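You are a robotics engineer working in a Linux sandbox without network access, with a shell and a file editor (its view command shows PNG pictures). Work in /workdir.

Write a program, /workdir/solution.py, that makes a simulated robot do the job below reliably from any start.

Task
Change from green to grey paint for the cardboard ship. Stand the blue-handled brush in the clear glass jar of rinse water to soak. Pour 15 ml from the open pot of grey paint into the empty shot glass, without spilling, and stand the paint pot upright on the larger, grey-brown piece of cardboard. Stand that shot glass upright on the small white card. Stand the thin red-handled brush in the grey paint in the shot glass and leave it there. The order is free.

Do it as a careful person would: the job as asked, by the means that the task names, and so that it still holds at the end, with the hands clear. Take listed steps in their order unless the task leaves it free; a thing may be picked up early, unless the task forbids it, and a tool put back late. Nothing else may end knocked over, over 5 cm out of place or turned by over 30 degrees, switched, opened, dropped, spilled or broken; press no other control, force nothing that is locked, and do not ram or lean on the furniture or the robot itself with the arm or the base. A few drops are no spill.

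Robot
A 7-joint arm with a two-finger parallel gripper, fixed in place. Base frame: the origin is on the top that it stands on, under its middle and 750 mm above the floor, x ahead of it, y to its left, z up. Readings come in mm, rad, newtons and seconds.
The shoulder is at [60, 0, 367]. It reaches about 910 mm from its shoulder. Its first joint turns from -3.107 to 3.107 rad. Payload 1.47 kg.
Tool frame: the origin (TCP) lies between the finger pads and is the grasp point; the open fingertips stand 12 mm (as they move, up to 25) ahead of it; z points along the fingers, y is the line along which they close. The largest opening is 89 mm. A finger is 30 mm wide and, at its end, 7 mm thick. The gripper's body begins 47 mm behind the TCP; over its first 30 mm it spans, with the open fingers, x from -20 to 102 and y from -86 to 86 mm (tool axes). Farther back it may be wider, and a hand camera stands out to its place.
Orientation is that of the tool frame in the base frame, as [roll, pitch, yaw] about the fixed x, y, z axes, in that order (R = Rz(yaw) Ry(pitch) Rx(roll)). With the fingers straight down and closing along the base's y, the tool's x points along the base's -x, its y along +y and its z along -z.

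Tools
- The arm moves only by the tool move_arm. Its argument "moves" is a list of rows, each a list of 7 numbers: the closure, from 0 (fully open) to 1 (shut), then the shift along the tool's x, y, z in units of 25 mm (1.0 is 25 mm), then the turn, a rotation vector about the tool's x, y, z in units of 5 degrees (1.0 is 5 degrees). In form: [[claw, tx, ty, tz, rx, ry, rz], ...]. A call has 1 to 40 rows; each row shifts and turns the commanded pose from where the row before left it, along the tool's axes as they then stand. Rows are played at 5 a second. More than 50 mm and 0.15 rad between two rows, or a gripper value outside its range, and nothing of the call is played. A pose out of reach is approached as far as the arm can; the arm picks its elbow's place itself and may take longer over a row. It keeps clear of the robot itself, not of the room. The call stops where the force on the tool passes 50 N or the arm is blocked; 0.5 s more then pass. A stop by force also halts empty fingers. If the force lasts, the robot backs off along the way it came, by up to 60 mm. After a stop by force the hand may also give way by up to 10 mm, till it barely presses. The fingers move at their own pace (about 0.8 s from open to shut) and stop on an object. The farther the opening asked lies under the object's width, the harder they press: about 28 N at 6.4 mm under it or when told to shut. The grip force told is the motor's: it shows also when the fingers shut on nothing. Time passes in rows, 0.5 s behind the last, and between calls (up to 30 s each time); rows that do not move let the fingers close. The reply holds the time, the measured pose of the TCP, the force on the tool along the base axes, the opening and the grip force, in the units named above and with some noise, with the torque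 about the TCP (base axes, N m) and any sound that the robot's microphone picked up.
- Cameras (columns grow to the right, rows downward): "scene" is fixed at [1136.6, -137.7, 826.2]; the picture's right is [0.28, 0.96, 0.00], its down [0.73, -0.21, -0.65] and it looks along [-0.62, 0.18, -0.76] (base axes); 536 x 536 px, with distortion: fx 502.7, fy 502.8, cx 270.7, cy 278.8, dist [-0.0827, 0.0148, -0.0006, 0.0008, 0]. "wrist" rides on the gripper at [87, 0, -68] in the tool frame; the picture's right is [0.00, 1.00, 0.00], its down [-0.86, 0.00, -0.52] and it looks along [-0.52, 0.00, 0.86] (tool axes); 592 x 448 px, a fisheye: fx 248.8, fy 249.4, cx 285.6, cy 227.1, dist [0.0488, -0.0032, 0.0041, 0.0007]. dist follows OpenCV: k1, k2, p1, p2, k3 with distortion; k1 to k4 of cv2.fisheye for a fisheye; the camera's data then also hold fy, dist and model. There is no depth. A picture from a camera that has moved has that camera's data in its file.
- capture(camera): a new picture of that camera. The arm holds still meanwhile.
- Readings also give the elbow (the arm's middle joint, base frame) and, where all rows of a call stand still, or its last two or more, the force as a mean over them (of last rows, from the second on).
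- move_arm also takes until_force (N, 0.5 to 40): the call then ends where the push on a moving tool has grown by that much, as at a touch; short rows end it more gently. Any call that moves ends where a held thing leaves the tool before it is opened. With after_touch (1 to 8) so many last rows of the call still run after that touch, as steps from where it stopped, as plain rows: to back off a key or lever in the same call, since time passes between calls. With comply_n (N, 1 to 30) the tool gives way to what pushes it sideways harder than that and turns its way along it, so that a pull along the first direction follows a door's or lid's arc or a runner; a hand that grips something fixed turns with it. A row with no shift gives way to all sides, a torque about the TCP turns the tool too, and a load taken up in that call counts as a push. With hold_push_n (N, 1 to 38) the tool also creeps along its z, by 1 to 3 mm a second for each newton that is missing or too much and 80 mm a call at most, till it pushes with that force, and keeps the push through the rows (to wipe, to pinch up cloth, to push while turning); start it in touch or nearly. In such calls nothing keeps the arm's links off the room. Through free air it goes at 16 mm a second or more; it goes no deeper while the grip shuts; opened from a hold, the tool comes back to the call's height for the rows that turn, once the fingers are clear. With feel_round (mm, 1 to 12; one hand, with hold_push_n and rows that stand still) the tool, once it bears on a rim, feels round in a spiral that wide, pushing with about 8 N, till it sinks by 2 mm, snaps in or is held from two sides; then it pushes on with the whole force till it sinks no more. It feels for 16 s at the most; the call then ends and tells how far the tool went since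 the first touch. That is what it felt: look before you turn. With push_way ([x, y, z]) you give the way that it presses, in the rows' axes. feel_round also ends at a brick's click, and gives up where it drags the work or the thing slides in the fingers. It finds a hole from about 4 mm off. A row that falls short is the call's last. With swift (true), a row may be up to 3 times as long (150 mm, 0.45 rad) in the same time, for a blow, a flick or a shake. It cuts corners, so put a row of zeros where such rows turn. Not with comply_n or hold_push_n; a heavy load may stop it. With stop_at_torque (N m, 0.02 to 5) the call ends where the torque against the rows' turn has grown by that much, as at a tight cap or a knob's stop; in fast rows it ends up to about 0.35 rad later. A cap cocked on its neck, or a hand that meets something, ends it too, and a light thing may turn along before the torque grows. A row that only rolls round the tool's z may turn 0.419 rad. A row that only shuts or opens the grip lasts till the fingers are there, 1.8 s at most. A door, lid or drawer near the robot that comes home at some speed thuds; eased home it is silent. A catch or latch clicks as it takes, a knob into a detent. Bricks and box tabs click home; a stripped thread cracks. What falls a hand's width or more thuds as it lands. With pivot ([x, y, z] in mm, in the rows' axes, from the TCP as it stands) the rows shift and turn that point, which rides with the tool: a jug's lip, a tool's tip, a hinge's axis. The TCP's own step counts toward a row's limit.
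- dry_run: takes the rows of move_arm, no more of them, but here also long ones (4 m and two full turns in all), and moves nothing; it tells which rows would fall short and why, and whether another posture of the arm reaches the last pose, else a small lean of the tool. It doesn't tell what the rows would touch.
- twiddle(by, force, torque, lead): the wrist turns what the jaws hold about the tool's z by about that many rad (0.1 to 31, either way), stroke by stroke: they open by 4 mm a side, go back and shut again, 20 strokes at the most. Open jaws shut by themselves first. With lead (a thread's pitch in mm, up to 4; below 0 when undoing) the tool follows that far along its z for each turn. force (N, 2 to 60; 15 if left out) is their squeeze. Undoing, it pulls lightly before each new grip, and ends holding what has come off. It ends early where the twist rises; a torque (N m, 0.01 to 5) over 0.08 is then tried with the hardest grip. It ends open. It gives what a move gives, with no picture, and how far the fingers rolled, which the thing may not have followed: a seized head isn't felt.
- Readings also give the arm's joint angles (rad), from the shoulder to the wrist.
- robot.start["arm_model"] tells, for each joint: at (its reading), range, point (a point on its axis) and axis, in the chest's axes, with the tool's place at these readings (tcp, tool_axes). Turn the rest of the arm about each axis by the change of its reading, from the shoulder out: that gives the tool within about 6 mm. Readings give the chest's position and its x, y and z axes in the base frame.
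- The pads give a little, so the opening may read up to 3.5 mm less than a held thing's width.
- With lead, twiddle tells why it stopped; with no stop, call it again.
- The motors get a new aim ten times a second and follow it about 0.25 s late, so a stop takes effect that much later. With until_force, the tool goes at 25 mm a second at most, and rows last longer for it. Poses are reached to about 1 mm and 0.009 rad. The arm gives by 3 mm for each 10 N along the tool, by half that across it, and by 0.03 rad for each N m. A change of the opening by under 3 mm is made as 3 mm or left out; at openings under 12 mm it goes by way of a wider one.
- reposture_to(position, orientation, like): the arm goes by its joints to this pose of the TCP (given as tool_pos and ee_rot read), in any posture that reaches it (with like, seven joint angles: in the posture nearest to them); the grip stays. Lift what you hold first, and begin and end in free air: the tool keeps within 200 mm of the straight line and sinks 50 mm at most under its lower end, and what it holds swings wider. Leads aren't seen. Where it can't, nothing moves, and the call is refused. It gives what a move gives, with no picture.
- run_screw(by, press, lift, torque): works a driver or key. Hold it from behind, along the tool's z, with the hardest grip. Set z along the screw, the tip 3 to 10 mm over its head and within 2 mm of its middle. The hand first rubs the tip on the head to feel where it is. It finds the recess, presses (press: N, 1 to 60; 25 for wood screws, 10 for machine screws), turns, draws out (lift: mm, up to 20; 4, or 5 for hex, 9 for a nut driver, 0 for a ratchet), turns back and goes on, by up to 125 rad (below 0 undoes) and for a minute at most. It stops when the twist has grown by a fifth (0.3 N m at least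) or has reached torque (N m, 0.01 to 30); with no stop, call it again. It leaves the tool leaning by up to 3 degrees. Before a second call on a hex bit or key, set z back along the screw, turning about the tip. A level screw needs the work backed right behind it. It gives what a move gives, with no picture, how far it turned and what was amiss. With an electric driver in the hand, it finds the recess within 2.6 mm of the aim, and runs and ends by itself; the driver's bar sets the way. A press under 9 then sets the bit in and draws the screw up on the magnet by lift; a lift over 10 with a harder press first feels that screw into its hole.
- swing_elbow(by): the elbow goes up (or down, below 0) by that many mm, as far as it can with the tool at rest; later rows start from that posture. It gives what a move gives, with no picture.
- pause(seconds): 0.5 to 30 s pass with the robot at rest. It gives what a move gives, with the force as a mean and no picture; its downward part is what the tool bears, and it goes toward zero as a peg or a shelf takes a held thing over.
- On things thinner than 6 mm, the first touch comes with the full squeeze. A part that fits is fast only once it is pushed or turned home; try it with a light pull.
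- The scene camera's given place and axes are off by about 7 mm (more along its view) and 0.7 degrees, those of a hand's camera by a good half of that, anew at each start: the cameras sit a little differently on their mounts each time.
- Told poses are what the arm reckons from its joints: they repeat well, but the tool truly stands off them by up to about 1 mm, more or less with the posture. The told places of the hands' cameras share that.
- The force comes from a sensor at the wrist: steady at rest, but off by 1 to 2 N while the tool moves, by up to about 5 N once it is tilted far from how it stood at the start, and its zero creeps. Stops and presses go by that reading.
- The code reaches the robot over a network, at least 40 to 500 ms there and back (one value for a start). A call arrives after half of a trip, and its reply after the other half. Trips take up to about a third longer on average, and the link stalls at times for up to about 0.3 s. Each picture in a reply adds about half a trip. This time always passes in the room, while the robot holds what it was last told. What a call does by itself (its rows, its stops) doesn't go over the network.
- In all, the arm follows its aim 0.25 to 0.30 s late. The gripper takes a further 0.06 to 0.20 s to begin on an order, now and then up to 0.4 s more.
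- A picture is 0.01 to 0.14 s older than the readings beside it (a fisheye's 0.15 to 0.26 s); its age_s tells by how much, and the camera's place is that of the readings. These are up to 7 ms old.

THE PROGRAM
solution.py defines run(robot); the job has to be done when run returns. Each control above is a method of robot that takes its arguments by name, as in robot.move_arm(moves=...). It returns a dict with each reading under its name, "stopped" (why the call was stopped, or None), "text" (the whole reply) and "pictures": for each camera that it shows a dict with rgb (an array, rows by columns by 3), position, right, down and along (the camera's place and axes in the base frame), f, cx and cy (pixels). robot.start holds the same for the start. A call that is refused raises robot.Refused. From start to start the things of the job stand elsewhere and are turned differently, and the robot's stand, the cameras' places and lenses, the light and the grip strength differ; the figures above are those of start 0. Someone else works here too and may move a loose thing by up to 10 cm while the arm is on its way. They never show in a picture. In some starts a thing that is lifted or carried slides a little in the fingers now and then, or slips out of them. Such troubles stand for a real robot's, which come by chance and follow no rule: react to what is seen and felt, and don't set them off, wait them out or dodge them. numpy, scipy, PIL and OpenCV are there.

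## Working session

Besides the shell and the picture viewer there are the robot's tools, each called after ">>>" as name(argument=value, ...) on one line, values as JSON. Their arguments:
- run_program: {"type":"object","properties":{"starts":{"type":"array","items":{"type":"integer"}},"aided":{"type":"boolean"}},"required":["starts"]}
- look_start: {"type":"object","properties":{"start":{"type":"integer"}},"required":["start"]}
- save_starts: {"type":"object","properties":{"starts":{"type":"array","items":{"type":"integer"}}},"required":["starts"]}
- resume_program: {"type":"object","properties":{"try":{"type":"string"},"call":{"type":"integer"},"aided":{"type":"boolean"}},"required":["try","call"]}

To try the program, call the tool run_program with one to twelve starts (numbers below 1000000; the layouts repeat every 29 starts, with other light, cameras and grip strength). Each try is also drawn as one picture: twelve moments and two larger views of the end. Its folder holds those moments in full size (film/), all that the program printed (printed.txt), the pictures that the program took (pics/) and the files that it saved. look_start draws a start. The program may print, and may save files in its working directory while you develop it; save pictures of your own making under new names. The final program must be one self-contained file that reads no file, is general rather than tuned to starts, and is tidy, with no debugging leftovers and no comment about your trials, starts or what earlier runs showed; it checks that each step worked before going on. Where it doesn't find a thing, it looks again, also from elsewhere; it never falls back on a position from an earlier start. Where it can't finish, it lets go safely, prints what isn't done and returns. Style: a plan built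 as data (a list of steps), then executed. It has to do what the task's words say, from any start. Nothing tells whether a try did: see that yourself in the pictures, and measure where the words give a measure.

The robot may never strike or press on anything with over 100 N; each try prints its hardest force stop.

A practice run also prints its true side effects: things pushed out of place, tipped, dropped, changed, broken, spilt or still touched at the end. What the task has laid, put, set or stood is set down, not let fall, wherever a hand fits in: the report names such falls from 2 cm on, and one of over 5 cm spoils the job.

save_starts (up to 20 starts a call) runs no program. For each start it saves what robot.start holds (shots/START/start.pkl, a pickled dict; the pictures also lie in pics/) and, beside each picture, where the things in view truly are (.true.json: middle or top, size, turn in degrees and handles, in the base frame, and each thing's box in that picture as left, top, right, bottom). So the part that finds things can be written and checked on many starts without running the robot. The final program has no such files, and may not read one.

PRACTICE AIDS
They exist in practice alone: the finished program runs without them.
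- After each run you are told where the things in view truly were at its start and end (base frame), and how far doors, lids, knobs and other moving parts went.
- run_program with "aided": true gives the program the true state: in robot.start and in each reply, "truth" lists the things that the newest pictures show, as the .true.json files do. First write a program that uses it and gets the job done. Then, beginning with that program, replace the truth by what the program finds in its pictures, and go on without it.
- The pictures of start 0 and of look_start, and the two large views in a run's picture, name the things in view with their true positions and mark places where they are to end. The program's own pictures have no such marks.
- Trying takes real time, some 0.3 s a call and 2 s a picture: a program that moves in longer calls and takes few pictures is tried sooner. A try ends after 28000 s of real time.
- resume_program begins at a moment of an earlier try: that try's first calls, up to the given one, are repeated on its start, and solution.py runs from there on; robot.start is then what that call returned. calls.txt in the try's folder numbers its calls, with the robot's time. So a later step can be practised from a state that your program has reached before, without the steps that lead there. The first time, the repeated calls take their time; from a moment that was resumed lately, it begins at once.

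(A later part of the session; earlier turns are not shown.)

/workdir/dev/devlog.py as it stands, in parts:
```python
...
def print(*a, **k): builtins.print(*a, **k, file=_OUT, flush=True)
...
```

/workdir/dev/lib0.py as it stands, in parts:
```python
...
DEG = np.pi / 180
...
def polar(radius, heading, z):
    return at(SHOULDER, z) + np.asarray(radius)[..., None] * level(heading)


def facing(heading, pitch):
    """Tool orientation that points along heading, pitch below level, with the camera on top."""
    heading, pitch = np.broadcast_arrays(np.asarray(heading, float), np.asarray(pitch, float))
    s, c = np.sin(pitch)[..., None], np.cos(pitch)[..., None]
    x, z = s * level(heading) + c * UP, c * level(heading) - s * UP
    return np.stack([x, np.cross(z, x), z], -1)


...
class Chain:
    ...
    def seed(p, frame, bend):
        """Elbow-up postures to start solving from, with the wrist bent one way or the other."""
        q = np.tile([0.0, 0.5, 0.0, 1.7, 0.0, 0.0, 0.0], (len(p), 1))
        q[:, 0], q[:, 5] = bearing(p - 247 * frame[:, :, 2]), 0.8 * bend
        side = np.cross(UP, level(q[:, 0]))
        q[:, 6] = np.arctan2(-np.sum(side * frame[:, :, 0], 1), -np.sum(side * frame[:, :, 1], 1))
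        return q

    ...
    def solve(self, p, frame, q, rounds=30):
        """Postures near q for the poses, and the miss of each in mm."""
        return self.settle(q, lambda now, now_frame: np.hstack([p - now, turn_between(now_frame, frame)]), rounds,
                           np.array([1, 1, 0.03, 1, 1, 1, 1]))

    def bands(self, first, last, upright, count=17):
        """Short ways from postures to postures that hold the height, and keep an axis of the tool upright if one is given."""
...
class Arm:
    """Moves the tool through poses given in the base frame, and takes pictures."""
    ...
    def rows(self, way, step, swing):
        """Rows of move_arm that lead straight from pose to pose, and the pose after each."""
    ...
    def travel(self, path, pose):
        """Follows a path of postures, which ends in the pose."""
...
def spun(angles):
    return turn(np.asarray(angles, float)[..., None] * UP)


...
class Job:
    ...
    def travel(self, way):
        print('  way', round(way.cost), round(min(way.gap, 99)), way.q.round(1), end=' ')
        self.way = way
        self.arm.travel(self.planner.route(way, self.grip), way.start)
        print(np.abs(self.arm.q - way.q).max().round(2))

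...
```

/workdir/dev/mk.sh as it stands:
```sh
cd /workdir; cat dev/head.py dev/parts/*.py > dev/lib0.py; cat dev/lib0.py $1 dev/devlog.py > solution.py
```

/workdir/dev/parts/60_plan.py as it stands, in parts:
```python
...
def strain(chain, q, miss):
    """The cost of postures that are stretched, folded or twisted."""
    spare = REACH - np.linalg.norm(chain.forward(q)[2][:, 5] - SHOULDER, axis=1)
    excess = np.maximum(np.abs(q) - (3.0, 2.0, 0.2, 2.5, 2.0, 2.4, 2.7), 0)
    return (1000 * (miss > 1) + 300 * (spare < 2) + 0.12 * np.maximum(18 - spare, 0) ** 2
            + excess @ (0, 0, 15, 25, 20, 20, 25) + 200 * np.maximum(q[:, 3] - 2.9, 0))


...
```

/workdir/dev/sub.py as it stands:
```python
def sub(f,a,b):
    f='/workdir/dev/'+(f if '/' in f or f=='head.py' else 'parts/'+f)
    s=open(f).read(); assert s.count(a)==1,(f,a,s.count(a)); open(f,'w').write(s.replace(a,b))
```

```bash
cd /workdir/dev && cat > r_near.py <<'E'
def run(robot):
    import builtins
    arm=Arm(robot)
    for hd,pitch in ((0.5,90),(0.5,80)):
      for spin in (0,np.pi/2):
        frame=facing(hd,pitch*DEG)@spun(spin)
        p=polar(330,hd,140)
        q,_=arm.chain.solve(p[None],frame[None],arm.chain.seed(p[None],frame[None],1))
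        arm.travel(arm.chain.bands(arm.q[None],q,None)[0],(p,frame))
        for r in (280,250,220,195,175):
            for z in (140,60):
                g=polar(r,hd,z)
                t=robot.dry_run(moves=arm.rows([(g,frame)],48,0.14)[0])['text']
                q,_=arm.chain.solve(g[None],frame[None],arm.q[None])
                builtins.print(pitch,round(spin,1),r,z,q[0,3].round(2),t[:150].replace('\n',' '))
E
sh mk.sh r_near.py
```

```text
cat: r_near.py: No such file or directory
```

>>> run_program(starts=[0], aided=true)

```text
start 0: the program ran to its end; ended at 468 s after 178 calls; force stops 0; side effects: none; picture: runs/018_start0/film.png
truly, at the start (base frame, mm): flat paint brush middle [537.0, -110.0, 4.0], turned -7.0 degrees; rinse jar middle [394.0, -187.0, 43.0], turned -66.0 degrees; grey paint pot middle [658.0, 93.0, 25.0], turned -133.0 degrees; empty shot glass middle [757.0, 101.0, 25.0], turned 102.0 degrees; cardboard test panel middle [279.0, 21.0, 1.0], turned 117.0 degrees; white name card middle [888.0, 70.0, 1.0], turned 97.0 degrees; round paint brush middle [470.0, 14.0, 3.0], turned -108.0 degrees
truly, at the end (base frame, mm): flat paint brush middle [423.0, -210.0, 113.0], turned 148.0 degrees; rinse jar middle [394.0, -187.0, 43.0], turned -66.0 degrees; grey paint pot middle [282.0, 20.0, 27.0], turned -5.0 degrees; empty shot glass middle [887.0, 67.0, 26.0], turned 75.0 degrees; cardboard test panel middle [279.0, 21.0, 1.0], turned 117.0 degrees; white name card middle [888.0, 70.0, 1.0], turned 97.0 degrees; round paint brush middle [931.0, 68.0, 88.0], turned -178.0 degrees; red flag middle [662.0, -234.0, 188.0], turned 174.0 degrees; shot glass of paint middle [724.0, -129.0, 25.0],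 turned 180.0 degrees; cardboard ship middle [684.0, -235.0, 93.0], turned 174.0 degrees
truly, parts that move: dryer switch slides from 0 (shut) to 22 (open) mm: -0 at the start, -0 to -0 on the way, -0 at the end; gun turret turns from 0 (shut) to 70 (open) degrees: 45 at the start, 45 to 45 on the way, 45 at the end
the fingers did not close on the blue brush | Done, with about 14.7 ml of paint in the shot glass.
cpu 153 calls 178 pics 45
```

```bash
cd /workdir && cat dev/mk.sh; cat runs/018_start0/dev.txt; cd dev; python t_trace.py 018
```

```text
cd /workdir; cat dev/head.py dev/parts/*.py > dev/lib0.py; cat dev/lib0.py $1 dev/devlog.py > solution.py
find the things on the desk
  scores [0.71, 0.77, 0.46, 0.72, 0.75, np.float64(0.93), np.float64(0.9)]
have the shot glass where it can be poured into
  way 2 27 [ 0.1  0.6  0.   1.8  0.7  0.3 -1. ] route 100 3 0 0.01
  spot shot glass 0.78 2.5 err [ 1.7 -1.6]
  spot shot glass 0.87 0.8 err [ 0.9 -1.7]
  grip 41.6 [0.  0.5 0.1] inhand [-1.3 -0.9 -0.6] tilt 0 vs 0 1
  seat [ 3.9  0.  -2.1] 0.26 41.6 inhand [-5.  -0.1  1.5] tilt 0 vs 0
  way 1 30 [-0.7  0.3  0.1  2.4  1.1  0.  -1.2] route 300 9 0 0.02
  seat [ 4.8  0.  -2.4] 0.27 41.6 inhand [-5.2 -1.   1.9] tilt 0 vs 0
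  touch True [0.  0.2 4.7] inhand [-6.  -0.5  2.1] tilt 0 vs 0
  spot shot glass 0.74 4.2 err [-0.3 -0.9]
pour 15 ml of grey paint into the shot glass
  way 2 64 [ 0.5  0.7 -0.   2.4  0.8 -0.7 -0.1] route 180 5 0 0.01
  spot grey paint pot 0.47 1.5 err [ 0.6 -1.7]
  spot grey paint pot 0.62 0.1 err [ 0.7 -1.7]
  grip 43.6 [-0.2 -0.   0.3] inhand [-0.6 -0.6 -0.2] tilt 0 vs 0 0
  seat [0.9 0.  0.3] 0.34 43.6 inhand [-1.4 -1.2 -0.6] tilt 0 vs 0
  way 6 43 [-1.2  0.7  0.   1.7  1.   1.  -2.3] route 300 9 0 0.02
  seat [0.6 0.  0.6] 0.35 43.6 inhand [ 0.1 -0.2 -0. ] tilt 0 vs 0
  spot shot glass 0.9 0.7 err [-0.3 -1.6]
  seat [1.2 0.  0. ] 0.35 43.6 inhand [-0.8  0.6 -0.1] tilt 35 vs 35
  spot shot glass 0.75 1.0 err [ 0.7 -1.3]
  poured 50.0 0.0 0.05
  seat [0.6 0.  0.3] 0.36 43.6 inhand [ 0.   1.1 -0.9] tilt 35 vs 35
  spot shot glass 0.7 0.1 err [ 0.7 -1.2]
  poured 60.0 3.8 0.15
  seat [0.9 0.  0.3] 0.36 43.6 inhand [-1.6 -0.3 -0.9] tilt 35 vs 35
  spot shot glass 0.68 0.2 err [ 0.5 -1.1]
  poured 69.2 6.5 0.34
  seat [0.9 0.  0. ] 0.36 43.6 inhand [-0.7  0.2 -0.4] tilt 35 vs 35
  spot shot glass 0.61 0.2 err [ 0.7 -1. ]
  poured 75.7 11.0 0.34
  seat [0.9 0.  0.3] 0.35 43.6 inhand [ 0.  -0.4 -0.1] tilt 35 vs 35
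  spot shot glass 0.53 0.5 err [ 0.2 -1.3]
  poured 78.5 13.9 0.35
  seat [1.2 0.  0. ] 0.35 43.6 inhand [-0.8 -0.3 -0.3] tilt 35 vs 35
  spot shot glass 0.54 0.3 err [ 0.5 -1.2]
  poured 80.0 14.7 0.35
stand the paint pot on the cardboard
  way 19 63 [-0.6  0.2  0.   2.4  0.4  1.2 -2.9] route 180 5 0 0.01
  seat [0.9 0.  0.3] 0.27 43.6 inhand [-0.9 -0.4 -0.5] tilt 0 vs 0
  spot cardboard 0.59 2.6 err [ 3.2 -0. ]
  touch True [ 0.3 -0.5 -0.3] inhand [-0.9  0.2  0.1] tilt 0 vs 0
  spot grey paint pot 0.55 2.3 err [ 2.7 -0.3]
  spot cardboard 0.5 1.4 err [ 2.2 -1. ]
  inside -43.3
stand the shot glass on the white card
  way 4 33 [-1.   0.7  0.   2.5 -0.5 -1.  -0. ] route 180 5 0 0.01
  spot shot glass 0.74 1.9 err [-1.1 -0.2]
  spot shot glass 0.72 0.4 err [-0.9 -0.6]
  grip 41.9 [-0.2 -0.4  0. ] inhand [ 0.5 -1.1  0.7] tilt 0 vs 0 1
  seat [-0.3  0.   1.5] 0.35 41.9 inhand [ 0.5 -0.9 -0.6] tilt 0 vs 0
  way 2 72 [ 0.1  0.9 -0.   1.7  0.  -0.4 -0. ] route 300 9 0 0.03
  seat [-0.9  0.   2.4] 0.35 41.9 inhand [ 1.6 -0.6 -2.2] tilt 0 vs 0
  spot white card 0.73 2.5 err [ 0.1 -3.4]
  touch True [ 0.5 -0.3 -3.1] inhand [ 2.1 -0.8 -2.4] tilt 0 vs 0
  spot shot glass 0.79 1.7 err [ 0.1 -1.2]
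  spot white card 0.37 2.5 err [-1.1 -1.3]
  inside -33.9
stand the blue brush in the rinse jar
  way 10 32 [-0.1  0.3 -0.2  2.2  0.1  0.6  3. ] route 140 4 0 0.03
  spot blue brush 0.91 3.1 err [1.1 1.1]
  touch True [-0.   0.2  0.2] 24.4
  grip 0.0 [0.4 0.  1. ] inhand [ 52.3 -20.9   1. ] tilt 0 vs 0 0
  the fingers did not close on the blue brush
  way 22 34 [-0.1  0.3 -0.2  2.2  0.1  0.6  3. ] route 100 3 0 0.03
  spot blue brush 0.82 64.3 err [1.  0.6]
  way 12 21 [ 0.   0.2 -0.3  2.4  0.1  0.5  3. ] route 100 3 0 0.01
  spot blue brush 0.94 0.5 err [0.8 0.4]
  touch True [0.7 0.  0.3] 24.1
  grip 7.3 [-0.4  0.2  1.4] inhand [0.5 0.4 1.4] tilt 1 vs 0 0
  way 7 33 [ 0.5  0.6 -0.1  1.8 -1.1  1.6  2.5] route 140 4 0 0.0
  seat [ 1.  -2.4  0. ] 0.2 7.3 inhand [-1.9 -0.8  0.7] tilt 78 vs 78
  spot rinse jar 0.83 3.0 err [0.9 1.8]
  seat [ 2.  -2.4 -2.4] 0.2 7.3 inhand [-1.6 -0.4  0.7] tilt 84 vs 77
  touch True [0.  0.9 0.2] inhand [-1.9  0.   1.3] tilt 85 vs 78
  stands [5.72 0.9 ] 1.0 16
stand the red brush in the shot glass
  way 4 55 [ 0.   0.2  0.   2.5 -0.   0.5 -1.2] route 100 3 0 0.01
  spot red brush 0.97 2.4 err [ 2.  -0.4]
  touch True [-0.   0.3  0.3] 23.8
  grip 5.9 [-0.3 -0.7  1.1] inhand [0.3 0.2 1.1] tilt 2 vs 0 0
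  way 2 41 [ 0.4  1.1 -0.   1.7  0.4 -1.  -0.1] route 220 7 0 0.01
  seat [ 2.   0.  -1.7] 0.26 5.9 inhand [-1.7 -0.7  1.1] tilt 78 vs 77
  spot shot glass 0.63 2.3 err [-1.3  0.6]
  seat [ 2.   0.  -1.7] 0.26 5.9 inhand [-1.3 -0.5  1.1] tilt 79 vs 78
  touch True [1.2 0.5 1.6] inhand [-1.4 -0.5  1. ] tilt 79 vs 78
  stands [0.  0.6] 1.0 16
take the hand away
  way 14 99 [ 0.1 -0.3  0.   2.4 -0.   0.8  0. ] route 100 3 0 0.02
Done, with about 14.7 ml of paint in the shot glass.
== 018_start0
   moved 127 349.3 move_arm flat paint brush [ 537. -110.    4.] -7.0 -> [ 484. -123.    4.] -11.0 tilt 0 d 55.0 tcp [ 522. -109.  145.] 142.0 -> [ 525. -107.   33.] 31.0 last seen 125 w 24.4
```

View /workdir/runs/018_start0/film.png

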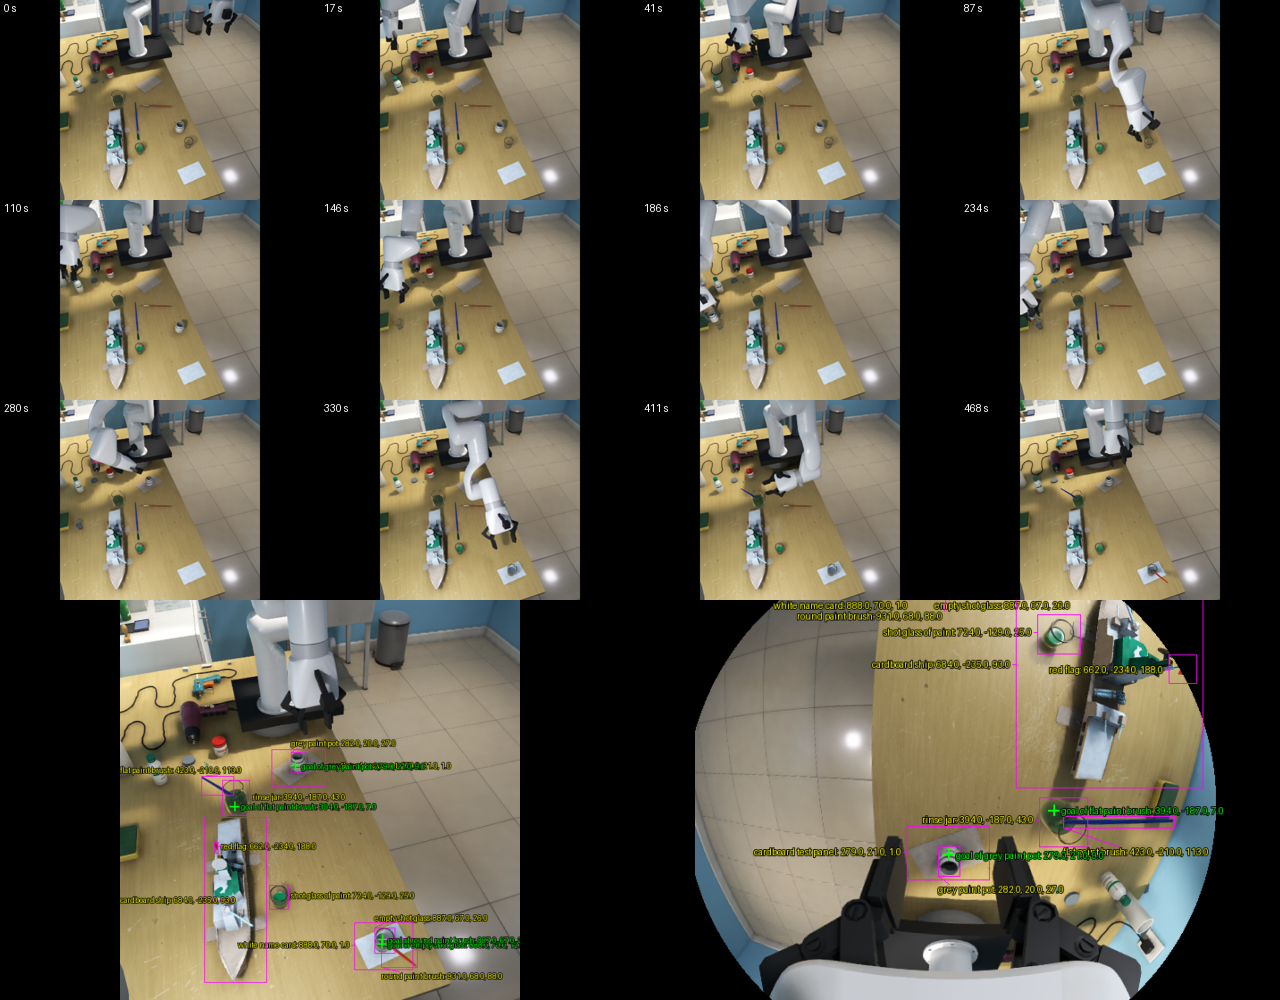

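```bash
cd /workdir/dev && sh mk.sh dev/r_near.py
```

```text
(no output)
```

>>> run_program(starts=[0], aided=true)

```text
start 0: the program ran to its end; ended at 35 s after 44 calls; force stops 0; side effects: none; picture: runs/019_start0/film.png
truly, at the start (base frame, mm): flat paint brush middle [537.0, -110.0, 4.0], turned -7.0 degrees; rinse jar middle [394.0, -187.0, 43.0], turned -66.0 degrees; grey paint pot middle [658.0, 93.0, 25.0], turned -133.0 degrees; empty shot glass middle [757.0, 101.0, 25.0], turned 102.0 degrees; cardboard test panel middle [279.0, 21.0, 1.0], turned 117.0 degrees; white name card middle [888.0, 70.0, 1.0], turned 97.0 degrees; round paint brush middle [470.0, 14.0, 3.0], turned -108.0 degrees
truly, at the end (base frame, mm): flat paint brush middle [537.0, -110.0, 4.0], turned -7.0 degrees; rinse jar middle [394.0, -187.0, 43.0], turned -66.0 degrees; grey paint pot middle [658.0, 93.0, 25.0], turned -133.0 degrees; empty shot glass middle [757.0, 101.0, 25.0], turned 102.0 degrees; cardboard test panel middle [279.0, 21.0, 1.0], turned 117.0 degrees; white name card middle [888.0, 70.0, 1.0], turned 97.0 degrees; round paint brush middle [470.0, 14.0, 3.0], turned -108.0 degrees; red paint pot cap middle [135.0, -210.0, 48.0], turned 180.0 degrees; red paint pot middle [135.0, -210.0, 25.0], turned 180.0 degrees
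03 every row is in reach
90 0 175 140 3.08 would fall short: row 4 (row 4: the arm would meet the robot's body; short by 18.0 mm and 0.0 rad; another posture of the arm reaches the last pose)
90 0 175 60 2.99 every row is in reach
90 1.6 280 140 2.92 every row is in reach
90 1.6 280 60 2.89 every row is in reach
90 1.6 250 140 3.02 every row is in reach
90 1.6 250 60 2.99 every row is in reach
90 1.6 220 140 3.08 every row is in reach
90 1.6 220 60 3.08 every row is in reach
90 1.6 195 140 3.08 every row is in reach
90 1.6 195 60 3.02 every row is in reach
90 1.6 175 140 3.08 would fall short: row 4 (row 4: the arm would meet the robot's body; short by 18.0 mm and 0.0 rad; another posture of the arm reaches the last pose)
90 1.6 175 60 2.99 every row is in reach
80 0 280 140 3.06 every row is in reach
80 0 280 60 3.0 every row is in reach
80 0 250 140 3.08 every row is in reach
80 0 250 60 3.08 every row is in reach
80 0 220 140 3.08 would fall short: row 3 (row 3: the arm would meet the robot's body; short by 12.0 mm and 0.0 rad; no clear posture reaches the last pose from here; i
80 0 220 60 3.08 every row is in reach
80 0 195 140 3.08 would fall short: row 3 (row 3: the arm would meet the robot's body; short by 34.0 mm and 0.0 rad; another posture of the arm reaches the last pose)
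80 0 195 60 3.08 every row is in reach
80 0 175 140 3.08 would fall short: row 3, 4 (row 3: joint 4 at its end (1 is at the shoulder); short by 10.0 mm and 0.0 rad; another posture of the arm reaches the las
80 0 175 60 2.93 every row is in reach
80 1.6 280 140 3.06 every row is in reach
80 1.6 280 60 3.0 every row is in reach
80 1.6 250 140 3.08 every row is in reach
80 1.6 250 60 3.08 every row is in reach
80 1.6 220 140 3.08 would fall short: row 3 (row 3: the arm would meet the robot's body; short by 12.0 mm and 0.0 rad; another posture of the arm reaches the last pose)
80 1.6 220 60 3.08 every row is in reach
80 1.6 195 140 3.08 would fall short: row 3 (row 3: the arm would meet the robot's body; short by 32.0 mm and 0.0 rad; another posture of the arm reaches the last pose)
80 1.6 195 60 3.08 every row is in reach
80 1.6 175 140 3.08 would fall short: row 3, 4 (row 3: joint 4 at its end (1 is at the shoulder); short by 10.0 mm and 0.0 rad; another posture of the arm reaches the las
80 1.6 175 60 2.9 would fall short: row 4 (row 4: the arm would meet the robot's body; short by 7.0 mm and 0.0 rad; no clear posture reaches the last pose from here; it

cpu 1 calls 44 pics 0
```

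```bash
cd /workdir/dev && python - <<'E'
from sub import sub
sub('60_plan.py','200 * np.maximum(q[:, 3] - 2.9, 0))','300 * np.maximum(q[:, 3] - 3.0, 0))')
E
sh mk.sh
```

```text
(no output)
```

>>> run_program(starts=[18,22,10,1,24,26], aided=true)

```text
start 18: the program ran to its end; ended at 375 s after 144 calls; force stops 0; side effects: none; picture: runs/020_start18/film.png
truly, at the start (base frame, mm): flat paint brush middle [371.0, -355.0, 4.0], turned -138.0 degrees; rinse jar middle [0.0, -334.0, 43.0], turned -104.0 degrees; grey paint pot middle [463.0, -433.0, 25.0], turned -31.0 degrees; empty shot glass middle [395.0, -474.0, 25.0], turned -26.0 degrees; cardboard test panel middle [263.0, -175.0, 1.0], turned -54.0 degrees; white name card middle [673.0, -542.0, 1.0], turned 47.0 degrees; round paint brush middle [158.0, -235.0, 3.0], turned -68.0 degrees; green paint bottle cap middle [-138.0, -442.0, 100.0], turned 135.0 degrees; red paint pot cap middle [-53.0, -244.0, 48.0], turned 135.0 degrees; green paint bottle middle [-138.0, -442.0, 52.0], turned 135.0 degrees; red paint pot middle [-53.0, -244.0, 25.0], turned 135.0 degrees; grey paint pot cap middle [-120.0, -332.0, 6.0], turned 135.0 degrees; brush pot middle [-286.0, -463.0, 63.0], turned 135.0 degrees; sponge middle [-35.0, -672.0, 16.0]; hair dryer middle [-183.0, -151.0, 28.0], turned 135.0 degrees; dryer switch middle [-198.0, -106.0, 50.0], slid to -0.0 (shut 0.0, open 22.0)
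truly, at the end (base frame, mm): flat paint brush middle [-5.0, -371.0, 114.0], turned 80.0 degrees; rinse jar middle [0.0, -334.0, 43.0], turned -104.0 degrees; grey paint pot middle [265.0, -174.0, 27.0], turned 107.0 degrees; empty shot glass middle [673.0, -544.0, 26.0], turned -65.0 degrees; cardboard test panel middle [263.0, -175.0, 1.0], turned -54.0 degrees; white name card middle [673.0, -542.0, 1.0], turned 47.0 degrees; round paint brush middle [712.0, -541.0, 87.0], turned -174.0 degrees; red flag middle [303.0, -634.0, 188.0], turned 129.0 degrees; shot glass of paint middle [420.0, -603.0, 25.0], turned 135.0 degrees
truly, parts that move: dryer switch slides from 0 (shut) to 22 (open) mm: -0 at the start, -0 to -0 on the way, -0 at the end; gun turret turns from 0 (shut) to 70 (open) degrees: 45 at the start, 45 to 45 on the way, 45 at the end
Done, with about 14.7 ml of paint in the shot glass.
cpu 94 calls 144 pics 38

start 22: the program ran to its end; ended at 330 s after 144 calls; force stops 0; side effects: none; picture: runs/020_start22/film.png
truly, at the start (base frame, mm): flat paint brush middle [559.0, 435.0, 4.0], turned 49.0 degrees; rinse jar middle [631.0, 6.0, 43.0], turned -83.0 degrees; grey paint pot middle [363.0, 465.0, 25.0], turned 102.0 degrees; empty shot glass middle [417.0, 407.0, 25.0], turned -162.0 degrees; cardboard test panel middle [204.0, 377.0, 1.0], turned 44.0 degrees; white name card middle [477.0, 673.0, 1.0], turned -105.0 degrees; round paint brush middle [398.0, 94.0, 3.0], turned -47.0 degrees; red flag middle [740.0, 409.0, 188.0], turned -140.0 degrees; red paint pot cap middle [350.0, 53.0, 48.0], turned -135.0 degrees; red paint pot middle [350.0, 53.0, 25.0], turned -135.0 degrees
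truly, at the end (base frame, mm): flat paint brush middle [658.0, 32.0, 114.0], turned -136.0 degrees; rinse jar middle [631.0, 6.0, 43.0], turned -83.0 degrees; grey paint pot middle [206.0, 377.0, 27.0], turned -119.0 degrees; empty shot glass middle [477.0, 672.0, 26.0], turned 169.0 degrees; cardboard test panel middle [204.0, 377.0, 1.0], turned 44.0 degrees; white name card middle [477.0, 673.0, 1.0], turned -105.0 degrees; round paint brush middle [499.0, 707.0, 88.0], turned -123.0 degrees; red paint pot cap middle [350.0, 53.0, 48.0], turned -135.0 degrees; red paint pot middle [350.0, 53.0, 25.0], turned -135.0 degrees
truly, parts that move: dryer switch slides from 0 (shut) to 22 (open) mm: -0 at the start, -0 to -0 on the way, -0 at the end; glue gun switch slides from 0 (shut) to 12 (open) mm: 0 at the start, 0 to 0 on the way, 0 at the end; hot glue stick in the gun slides from 0 (shut) to 46 (open) mm: 0 at the start, 0 to 0 on the way, 0 at the end; glue gun trigger slides from 0 (shut) to 11 (open) mm: -0 at the start, -0 to -0 on the way, -0 at the end; gun turret turns from 0 (shut) to 70 (open) degrees: 45 at the start, 45 to 45 on the way, 45 at the end
the fingers did not close on the red brush | Done, with about 16.0 ml of paint in the shot glass.
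cpu 97 calls 141 pics 39

start 10: the program ran to its end; ended at 413 s after 204 calls; force stops 0; side effects: none; picture: runs/020_start10/film.png
truly, at the start (base frame, mm): flat paint brush middle [637.0, -110.0, 4.0], turned -7.0 degrees; rinse jar middle [486.0, -400.0, 43.0], turned -16.0 degrees; grey paint pot middle [371.0, 99.0, 25.0], turned 69.0 degrees; empty shot glass middle [837.0, 7.0, 25.0], turned -95.0 degrees; cardboard test panel middle [534.0, 26.0, 1.0], turned 137.0 degrees; white name card middle [812.0, 137.0, 1.0], turned -36.0 degrees; round paint brush middle [221.0, -52.0, 3.0], turned 71.0 degrees
truly, at the end (base frame, mm): flat paint brush middle [513.0, -426.0, 112.0], turned 133.0 degrees; rinse jar middle [486.0, -400.0, 43.0], turned -16.0 degrees; grey paint pot middle [536.0, 29.0, 27.0], turned -72.0 degrees; empty shot glass middle [815.0, 142.0, 26.0], turned -87.0 degrees; cardboard test panel middle [534.0, 26.0, 1.0], turned 137.0 degrees; white name card middle [812.0, 137.0, 1.0], turned -36.0 degrees; round paint brush middle [228.0, -54.0, 3.0], turned 64.0 degrees; green paint bottle cap middle [315.0, -410.0, 100.0], turned 180.0 degrees; red paint pot cap middle [235.0, -210.0, 48.0], turned 180.0 degrees; green paint bottle middle [315.0, -410.0, 52.0], turned 180.0 degrees; red paint pot middle [235.0, -210.0, 25.0], turned 180.0 degrees; grey paint pot cap middle [250.0, -320.0, 6.0], turned 180.0 degrees; red flag middle [762.0, -234.0, 188.0], turned 174.0 degrees; sponge middle [550.0, -500.0, 16.0]; brush pot middle [225.0, -530.0, 63.0], turned 180.0 degrees; hair dryer middle [77.0, -236.0, 28.0], turned 180.0 degrees
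truly, parts that move: dryer switch slides from 0 (shut) to 22 (open) mm: -0 at the start, -0 to -0 on the way, -0 at the end; gun turret turns from 0 (shut) to 70 (open) degrees: 45 at the start, 45 to 45 on the way, 45 at the end; top desk drawer slides from 0 (shut) to 360 (open) mm: 0 at the start, 0 to 0 on the way, 0 at the end
the fingers did not close on the red brush | the fingers did not close on the red brush | the fingers did not close on the red brush | the fingers did not close on the red brush | the fingers did not close on the red brush | the fingers did not close on the red brush | the fingers did not close on the red brush | NOT DONE: stand the red brush in the shot glass | NOT DONE: take the hand away
cpu 125 calls 204 pics 45

start 1: the program ran to its end; ended at 383 s after 149 calls; force stops 0; side effects: none; picture: runs/020_start1/film.png
truly, at the start (base frame, mm): flat paint brush middle [492.0, 337.0, 4.0], turned 38.0 degrees; rinse jar middle [560.0, -18.0, 43.0], turned -1.0 degrees; grey paint pot middle [342.0, 287.0, 25.0], turned 153.0 degrees; empty shot glass middle [432.0, 377.0, 25.0], turned -167.0 degrees; cardboard test panel middle [192.0, 314.0, 1.0], turned -76.0 degrees; white name card middle [636.0, 586.0, 1.0], turned -125.0 degrees; round paint brush middle [291.0, 124.0, 3.0], turned 100.0 degrees; green paint bottle cap middle [477.0, -102.0, 100.0], turned -135.0 degrees; green paint bottle middle [477.0, -102.0, 52.0], turned -135.0 degrees; red paint pot cap middle [279.0, -18.0, 48.0], turned -135.0 degrees; brush pot middle [499.0, -251.0, 63.0], turned -135.0 degrees; grey paint pot cap middle [368.0, -85.0, 6.0], turned -135.0 degrees; red paint pot middle [279.0, -18.0, 25.0], turned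 -135.0 degrees; hair dryer mains plug middle [494.0, -409.0, 130.0], turned -135.0 degrees; sponge middle [707.0, 0.0, 16.0]
truly, at the end (base frame, mm): flat paint brush middle [597.0, -20.0, 112.0], turned 175.0 degrees; rinse jar middle [560.0, -18.0, 43.0], turned -1.0 degrees; grey paint pot middle [189.0, 314.0, 27.0], turned -131.0 degrees; empty shot glass middle [638.0, 588.0, 26.0], turned 150.0 degrees; cardboard test panel middle [192.0, 314.0, 1.0], turned -76.0 degrees; white name card middle [636.0, 586.0, 1.0], turned -125.0 degrees; round paint brush middle [667.0, 617.0, 88.0], turned -135.0 degrees; red flag middle [669.0, 338.0, 188.0], turned -140.0 degrees; red paint pot cap middle [279.0, -18.0, 48.0], turned -135.0 degrees; red paint pot middle [279.0, -18.0, 25.0], turned -135.0 degrees; cardboard ship middle [685.0, 353.0, 93.0], turned -140.0 degrees; shot glass of paint middle [638.0, 456.0, 25.0], turned -135.0 degrees
truly, parts that move: dryer switch slides from 0 (shut) to 22 (open) mm: -0 at the start, -0 to -0 on the way, -0 at the end; glue gun switch slides from 0 (shut) to 12 (open) mm: 0 at the start, 0 to 0 on the way, 0 at the end; hot glue stick in the gun slides from 0 (shut) to 46 (open) mm: 0 at the start, 0 to 0 on the way, 0 at the end; glue gun trigger slides from 0 (shut) to 11 (open) mm: -0 at the start, -0 to -0 on the way, -0 at the end; gun turret turns from 0 (shut) to 70 (open) degrees: 45 at the start, 45 to 45 on the way, 45 at the end
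Done, with about 14.9 ml of paint in the shot glass.
cpu 101 calls 148 pics 39

start 24: the program ran to its end; ended at 402 s after 197 calls; force stops 0; side effects: none; picture: runs/020_start24/film.png
truly, at the start (base frame, mm): flat paint brush middle [637.0, -110.0, 4.0], turned -7.0 degrees; rinse jar middle [471.0, -316.0, 43.0], turned 106.0 degrees; grey paint pot middle [596.0, 102.0, 25.0], turned -6.0 degrees; empty shot glass middle [481.0, 102.0, 25.0], turned -25.0 degrees; cardboard test panel middle [359.0, 36.0, 1.0], turned 174.0 degrees; white name card middle [891.0, 34.0, 1.0], turned 23.0 degrees; round paint brush middle [231.0, -81.0, 3.0], turned 96.0 degrees
truly, at the end (base frame, mm): flat paint brush middle [498.0, -342.0, 114.0], turned 143.0 degrees; rinse jar middle [471.0, -316.0, 43.0], turned 106.0 degrees; grey paint pot middle [359.0, 33.0, 27.0], turned -4.0 degrees; empty shot glass middle [892.0, 34.0, 26.0], turned -113.0 degrees; cardboard test panel middle [359.0, 36.0, 1.0], turned 174.0 degrees; white name card middle [891.0, 34.0, 1.0], turned 23.0 degrees; round paint brush middle [933.0, 37.0, 88.0], turned -179.0 degrees; red flag middle [762.0, -234.0, 188.0], turned 174.0 degrees; red paint pot cap middle [235.0, -210.0, 48.0], turned 180.0 degrees; red paint pot middle [235.0, -210.0, 25.0], turned 180.0 degrees
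truly, parts that move: dryer switch slides from 0 (shut) to 22 (open) mm: -0 at the start, -0 to -0 on the way, -0 at the end; gun turret turns from 0 (shut) to 70 (open) degrees: 45 at the start, 45 to 45 on the way, 45 at the end; glue gun trigger slides from 0 (shut) to 11 (open) mm: -0 at the start, -0 to -0 on the way, -0 at the end
the arm was stopped (the held thing left the tool; the commanded pose is now the measured one) | the fingers did not close on the red brush | the fingers did not close on the red brush | the fingers did not close on the red brush | the fingers did not close on the red brush | Done, with about 14.7 ml of paint in the shot glass.
cpu 125 calls 196 pics 44

start 26: the program ran to its end; ended at 488 s after 223 calls; force stops 0; side effects: none; picture: runs/020_start26/film.png
truly, at the start (base frame, mm): flat paint brush middle [397.0, 286.0, 4.0], turned -130.0 degrees; rinse jar middle [474.0, -74.0, 43.0], turned -51.0 degrees; grey paint pot middle [392.0, 494.0, 25.0], turned -81.0 degrees; empty shot glass middle [552.0, 586.0, 25.0], turned -15.0 degrees; cardboard test panel middle [224.0, 392.0, 1.0], turned 60.0 degrees; white name card middle [501.0, 672.0, 1.0], turned 79.0 degrees; round paint brush middle [257.0, 81.0, 3.0], turned 69.0 degrees; red flag middle [634.0, 303.0, 188.0], turned -140.0 degrees; green paint bottle cap middle [442.0, -138.0, 100.0], turned -135.0 degrees; red paint pot cap middle [244.0, -53.0, 48.0], turned -135.0 degrees; green paint bottle middle [442.0, -138.0, 52.0], turned -135.0 degrees; cardboard ship middle [650.0, 318.0, 93.0], turned -140.0 degrees; red paint pot middle [244.0, -53.0, 25.0], turned -135.0 degrees; sponge middle [672.0, -35.0, 16.0]; grey paint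 pot cap middle [332.0, -120.0, 6.0], turned -135.0 degrees; gun turret middle [707.0, 379.0, 99.0], turned to 45.0 degrees (shut 0.0, open 70.0)
truly, at the end (base frame, mm): flat paint brush middle [511.0, -80.0, 113.0], turned 168.0 degrees; rinse jar middle [474.0, -74.0, 43.0], turned -51.0 degrees; grey paint pot middle [223.0, 393.0, 27.0], turned -21.0 degrees; empty shot glass middle [502.0, 675.0, 26.0], turned -33.0 degrees; cardboard test panel middle [224.0, 392.0, 1.0], turned 60.0 degrees; white name card middle [500.0, 672.0, 1.0], turned 79.0 degrees; round paint brush middle [260.0, 80.0, 3.0], turned 67.0 degrees; red flag middle [634.0, 303.0, 188.0], turned -140.0 degrees; green paint bottle cap middle [442.0, -138.0, 100.0], turned -135.0 degrees; green paint bottle middle [442.0, -138.0, 52.0], turned -135.0 degrees; red paint pot cap middle [244.0, -53.0, 48.0], turned -135.0 degrees; cardboard ship middle [650.0, 318.0, 93.0], turned -140.0 degrees; red paint pot middle [244.0, -53.0, 25.0], turned -135.0 degrees; sponge middle [672.0, -35.0, 16.0]; grey paint pot cap middle [332.0, -120.0, 6.0], turned -135.0 degrees; gun turret middle [707.0, 379.0, 99.0], turned to 45.0 degrees (shut 0.0, open 70.0)
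truly, parts that move: gun turret turns from 0 (shut) to 70 (open) degrees: 45 at the start, 45 to 45 on the way, 45 at the end; dryer switch slides from 0 (shut) to 22 (open) mm: -0 at the start, -0 to -0 on the way, -0 at the end; glue gun switch slides from 0 (shut) to 12 (open) mm: 0 at the start, 0 to 0 on the way, 0 at the end; glue gun trigger slides from 0 (shut) to 11 (open) mm: -0 at the start, -0 to -0 on the way, -0 at the end
the fingers did not close on the red brush | the arm stopped short (out of reach) | the fingers did not close on the red brush | the fingers did not close on the red brush | the fingers did not close on the red brush | the fingers did not close on the red brush | the fingers did not close on the red brush | NOT DONE: stand the red brush in the shot glass | NOT DONE: take the hand away
cpu 122 calls 222 pics 47
```

```bash
cd /workdir; for s in 10 24 26 22 18 1; do echo "== $s"; sed -n '/stand the red brush in/,$p' runs/020_start$s/dev.txt | grep -v '^  way' | cut -c1-130 | head -24; done; cd dev; python t_trace.py 020
```

```text
== 10
stand the red brush in the shot glass
  spot red brush 0.94 4.9 err [ 2.4 -2.6]
  touch True [-0.4 -0.1  3.3] 23.2
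  grip 0.0 [ 1.7 -1.1  4.5] inhand [-0.9  2.2  5.2] tilt 1 vs 0 24
  the fingers did not close on the red brush
  spot red brush 0.92 0.9 err [ 2.1 -2.4]
  touch True [ 0.3 -0.4  3.4] 24.0
  grip 0.0 [1.  0.2 5.1] inhand [-0.7  0.5  5.3] tilt 2 vs 0 0
  the fingers did not close on the red brush
  spot red brush 0.93 6.8 err [ 2.2 -2.1]
  touch True [ 0.1 -0.4  3.4] 24.0
  grip 0.0 [0.5 0.2 4.2] inhand [-0.1 -0.7  4.2] tilt 90 vs 0 30
  the fingers did not close on the red brush
  spot red brush 0.94 7.1 err [ 1.7 -1.5]
  touch True [ 0.2 -0.1  3.5] 24.0
  [stop] 167 stopped in row 2: the held thing left the tool; the commanded pose is now the measured one
  grip 0.0 [ 0.3 -0.3  5.7] inhand [-0.7 -0.7  5.7] tilt 135 vs 0 0
  the fingers did not close on the red brush
  spot red brush 0.94 4.9 err [ 1.7 -1.7]
  touch True [0.4 0.  3.5] 24.0
  grip 0.0 [-0.6 -0.7  4. ] inhand [-1.3  2.7  4.9] tilt 135 vs 0 30
  the fingers did not close on the red brush
  spot red brush 0.94 5.7 err [ 2.6 -1.6]
  touch True [ 0.5 -0.2  3.5] 23.5
== 24
stand the red brush in the shot glass
  spot red brush 0.95 4.3 err [ 1.2 -4.2]
  touch True [0.4 0.  2.2] 24.1
  grip 4.3 [ 0.4 -0.1  2.1] inhand [-4.3  1.2  2.4] tilt 1 vs 0 10
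  the arm was stopped (the held thing left the tool; the commanded pose is now the measured one)
  spot red brush 0.96 223.4 err [ 0.3 -1.3]
  spot red brush 0.95 4.1 err [ 1.3 -4.5]
  touch True [ 0.6 -0.   3.1] 24.1
  grip 0.0 [-0.3 -0.   3.8] inhand [-5.5 -1.   3.7] tilt 179 vs 0 10
  the fingers did not close on the red brush
  spot red brush 0.96 9.4 err [ 2.1 -2.4]
  touch True [0.1 0.1 3.3] 24.1
  [stop] 145 stopped in row 2: the held thing left the tool; the commanded pose is now the measured one
  grip 0.0 [-0.5  0.1  4.9] inhand [-2.4  1.6  5.4] tilt 7 vs 0 3
  the fingers did not close on the red brush
  spot red brush 0.94 6.7 err [ 1.6 -3.7]
  touch True [-0.1 -0.5  3.2] 23.8
  grip 0.0 [-0.1  1.1  3.7] inhand [-2.6 -0.3  3.8] tilt 44 vs 0 10
  the fingers did not close on the red brush
  spot red brush 0.94 5.4 err [ 1.3 -4.7]
  touch True [-0.7 -0.1  3.5] 23.8
  grip 0.0 [ 0.5 -0.1  3.7] inhand [-4.8 -0.2  3.8] tilt 137 vs 0 10
  the fingers did not close on the red brush
  spot red brush 0.93 4.8 err [ 1.  -5.2]
== 26
stand the red brush in the shot glass
  spot red brush 0.97 3.5 err [ 0.3 -1.7]
  touch True [ 0.4 -0.5  3.2] 23.9
  grip 0.0 [0.8 0.6 4.4] inhand [-0.4  0.6  4.6] tilt 1 vs 0 0
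  the fingers did not close on the red brush
  spot red brush 0.96 6.2 err [ 0.4 -1.9]
  touch True [ 0.3 -0.4  3. ] 23.9
  [stop] 167 stopped in row 1: the held thing left the tool; the commanded pose is now the measured one
  grip 0.0 [0.  0.9 5.5] inhand [-0.5 -2.4  5.2] tilt 44 vs 0 0
  the arm stopped short (out of reach)
  spot red brush 0.97 5.3 err [ 0.4 -1.6]
  touch True [-0.   0.2  3.2] 23.7
  grip 0.0 [0.9 0.2 4.4] inhand [-0.7  0.9  4.7] tilt 2 vs 0 0
  the fingers did not close on the red brush
  spot red brush 0.95 2.7 err [ 0.4 -1.8]
  touch True [0.4 0.2 3.2] 23.9
  [stop] 188 stopped in row 2: the held thing left the tool; the commanded pose is now the measured one
  grip 0.0 [ 0.3 -0.2  4.7] inhand [-1.5  0.5  4.9] tilt 46 vs 0 0
  the fingers did not close on the red brush
  spot red brush 0.97 4.2 err [-0. -2.]
  touch True [0.1 0.3 3.2] 23.7
  grip 0.0 [ 1.2 -0.1  4.8] inhand [-1.4 -1.2  4.7] tilt 62 vs 0 0
  the fingers did not close on the red brush
  spot red brush 0.96 3.5 err [ 0.8 -1.9]
== 22
stand the red brush in the shot glass
  spot red brush 0.93 2.1 err [-0.9  1. ]
  touch True [0.7 0.7 1.8] 23.5
  grip 0.0 [0.7 0.  3.8] inhand [-0.7 -0.2  4.1] tilt 1 vs 0 10
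  the fingers did not close on the red brush
  spot red brush 0.95 5.4 err [-1.8  1.9]
  touch True [0.9 0.9 1.3] 23.5
  grip 4.8 [-0.9 -0.7  1.6] inhand [-1.4 -0.2  1.6] tilt 92 vs 0 10
0.46
  seat [2. 0. 0.] 0.13 4.8 inhand [-3.9 -0.4  2.1] tilt 91 vs 78
  spot shot glass 0.33 1.8 err [ 0.8 -1.4]
  seat [2. 0. 0.] 0.16 4.8 inhand [-3.2 -0.8  2.2] tilt 91 vs 78
  touch True [0.5 0.8 3.1] inhand [-4.  -0.1  0.7] tilt 91 vs 78
  stands [0.98 0.6 ] 1.0 16
take the hand away
Done, with about 16.0 ml of paint in the shot glass.
== 18
stand the red brush in the shot glass
  spot red brush 0.96 3.8 err [ 0.6 -0.8]
  touch True [ 0.  -0.4  1.8] 23.8
  grip 5.9 [ 0.1 -0.4  1.7] inhand [-1.  -0.9  1.6] tilt 0 vs 0 30
  seat [-0.1  1.7 -3.5] 0.21 5.9 inhand [-0.2  1.1  1.4] tilt 35 vs 33
  spot shot glass 0.59 6.5 err [-5.5  2.6]
  seat [-1.   1.7 -1.7] 0.23 5.9 inhand [1.  1.2 2.6] tilt 80 vs 79
  touch True [0.1 0.2 1. ] inhand [0.4 1.  2.9] tilt 80 vs 78
  stands [0.07 1.1 ] 1.0 16
take the hand away
Done, with about 14.7 ml of paint in the shot glass.
== 1
stand the red brush in the shot glass
  spot red brush 0.97 7.5 err [ 0.5 -4.2]
  touch True [ 0.2 -0.3  0.1] 23.6
  grip 6.0 [ 0.2 -0.6  0.8] inhand [-4.8 -0.1  0.8] tilt 1 vs 0 0
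  seat [-3.  0.  0.] 0.23 6.0 inhand [-1.1 -0.5  1. ] tilt 78 vs 78
  spot shot glass 0.62 2.2 err [-1.9  0.3]
  seat [-3.   0.   1.8] 0.22 6.0 inhand [-0.8 -0.7  0.4] tilt 78 vs 79
  touch True [ 0.1  0.7 -0.2] inhand [-0.6 -0.6  1.1] tilt 77 vs 78
  stands [0.77 0.6 ] 1.0 16
take the hand away
Done, with about 14.9 ml of paint in the shot glass.
== 020_start1
   slide 109 293.7 reposture_to flat paint brush [-19.1   1.2  21.8] -> [-17.    0.4  22.2] w 7.2 z 339.9 tilt 53
== 020_start10
   slide 38 78.8 move_arm empty shot glass [-10.    0.8  11.6] -> [-17.7   1.1  21.5] w 41.5 z 64.8 tilt 1
   slide 61 120.1 reposture_to grey paint pot [-3.8 -0.8  3.6] -> [-4.2  1.2  4.5] w 43.2 z 180.2 tilt 1
   slide 70 143.4 move_arm grey paint pot [-4.2  1.2  4.5] -> [-4.3  1.   7. ] w 42.5 z 93.6 tilt 41
   slide 74 158.7 move_arm grey paint pot [-4.3  1.   7. ] -> [-8.1  0.5  7.5] w 42.5 z 97.8 tilt 39
   slide 98 224.2 move_arm empty shot glass [-10.4   1.6  11.4] -> [-10.2  -0.1  10. ] w 41.2 z 112.2 tilt 3
   slide 113 255.9 reposture_to flat paint brush [-11.8  -1.6  23.2] -> [-13.6   0.7  24.2] w 7.2 z 300.4 tilt 42
   slide 121 273.1 move_arm flat paint brush [-13.6   0.7  24.2] -> [-16.5   1.2  23.2] w 7.2 z 139.8 tilt 71
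   stop 167 349.8 stopped in row 2: the held thing left the tool; the commanded pose is now the measured one
   stop 189 386.7 stopped in row 2: the held thing left the tool; the commanded pose is now the measured one
   moved 190 388.2 move_arm round paint brush [228. -55.   3.] 68.0 -> [224. -53.   3.] 68.0 tilt 45 d 4.0 tcp [233. -64.  30.] 29.0 -> [233. -64.  30.] 28.0 last seen 189 w 24.0
   moved 200 404.6 move_arm round paint brush [224. -53.   3.] 68.0 -> [228. -54.   3.] 64.0 tilt 1 d 4.0 tcp [ 208. -109.   28.] 63.0 -> [ 208. -109.   29.] 63.0 last seen 199 w 0.0
== 020_start18
   slide 104 284.9 reposture_to flat paint brush [-15.9   0.4  22.2] -> [-18.5  -1.   22.5] w 7.3 z 227.3 tilt 49
   slide 131 346.5 reposture_to round paint brush [ 5.  -0.9 23.6] -> [ 6.2  1.1 23.8] w 5.9 z 300.0 tilt 35
== 020_start22
   moved 118 284.2 move_arm round paint brush [398.  94.   3.] -47.0 -> [395.  90.   3.] -48.0 tilt 90 d 5.0 tcp [361. 138.  29.] 62.0 -> [361. 138.  29.] 62.0 last seen 117 w 24.1
== 020_start24
   stop 118 281.4 the held thing left the tool; the commanded pose is now the measured one
   moved 118 281.4 reposture_to round paint brush [231. -81.  29.] 96.0 -> [223. -80.   3.] 95.0 tilt 135 d 27.0 tcp [ 240. -141.   52.] 65.0 -> [ 241. -148.   63.] 76.0 last seen 117 w 0.0
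   moved 135 307.9 move_arm round paint brush [224. -79.   3.] 93.0 -> [216. -80.   3.] 93.0 tilt 45 d 8.0 tcp [ 233. -140.   28.] 67.0 -> [ 232. -140.   28.] 66.0 last seen 134 w 23.8
   stop 145 323.6 stopped in row 2: the held thing left the tool; the commanded pose is now the measured one
   moved 157 341.2 move_arm round paint brush [213. -80.   3.] 93.0 -> [208. -80.   3.] 94.0 tilt 135 d 5.0 tcp [ 222. -138.   28.] 64.0 -> [ 221. -138.   28.] 64.0 last seen 156 w 23.8
   moved 167 356.7 move_arm round paint brush [209. -80.   3.] 93.0 -> [204. -80.   3.] 93.0 tilt 135 d 5.0 tcp [ 217. -140.   28.] 66.0 -> [ 217. -140.   29.] 66.0 last seen 166 w 24.1
== 020_start26
   moved 158 365.2 move_arm round paint brush [257.  81.   3.] 69.0 -> [252.  83.   3.] 68.0 tilt 90 d 5.0 tcp [260.  73.  29.] 27.0 -> [259.  73.  29.] 28.0 last seen 157 w 23.9
   stop 167 382.4 stopped in row 1: the held thing left the tool; the commanded pose is now the measured one
   stop 188 420.5 stopped in row 2: the held thing left the tool; the commanded pose is now the measured one
   stop 218 478.3 stopped in row 2: the held thing left the tool; the commanded pose is now the measured one
   moved 219 480.0 move_arm round paint brush [255.  82.   3.] 66.0 -> [260.  80.   3.] 67.0 tilt 45 d 5.0 tcp [256.  74.  30.] 28.0 -> [256.  74.  30.] 28.0 last seen 218 w 23.9
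```

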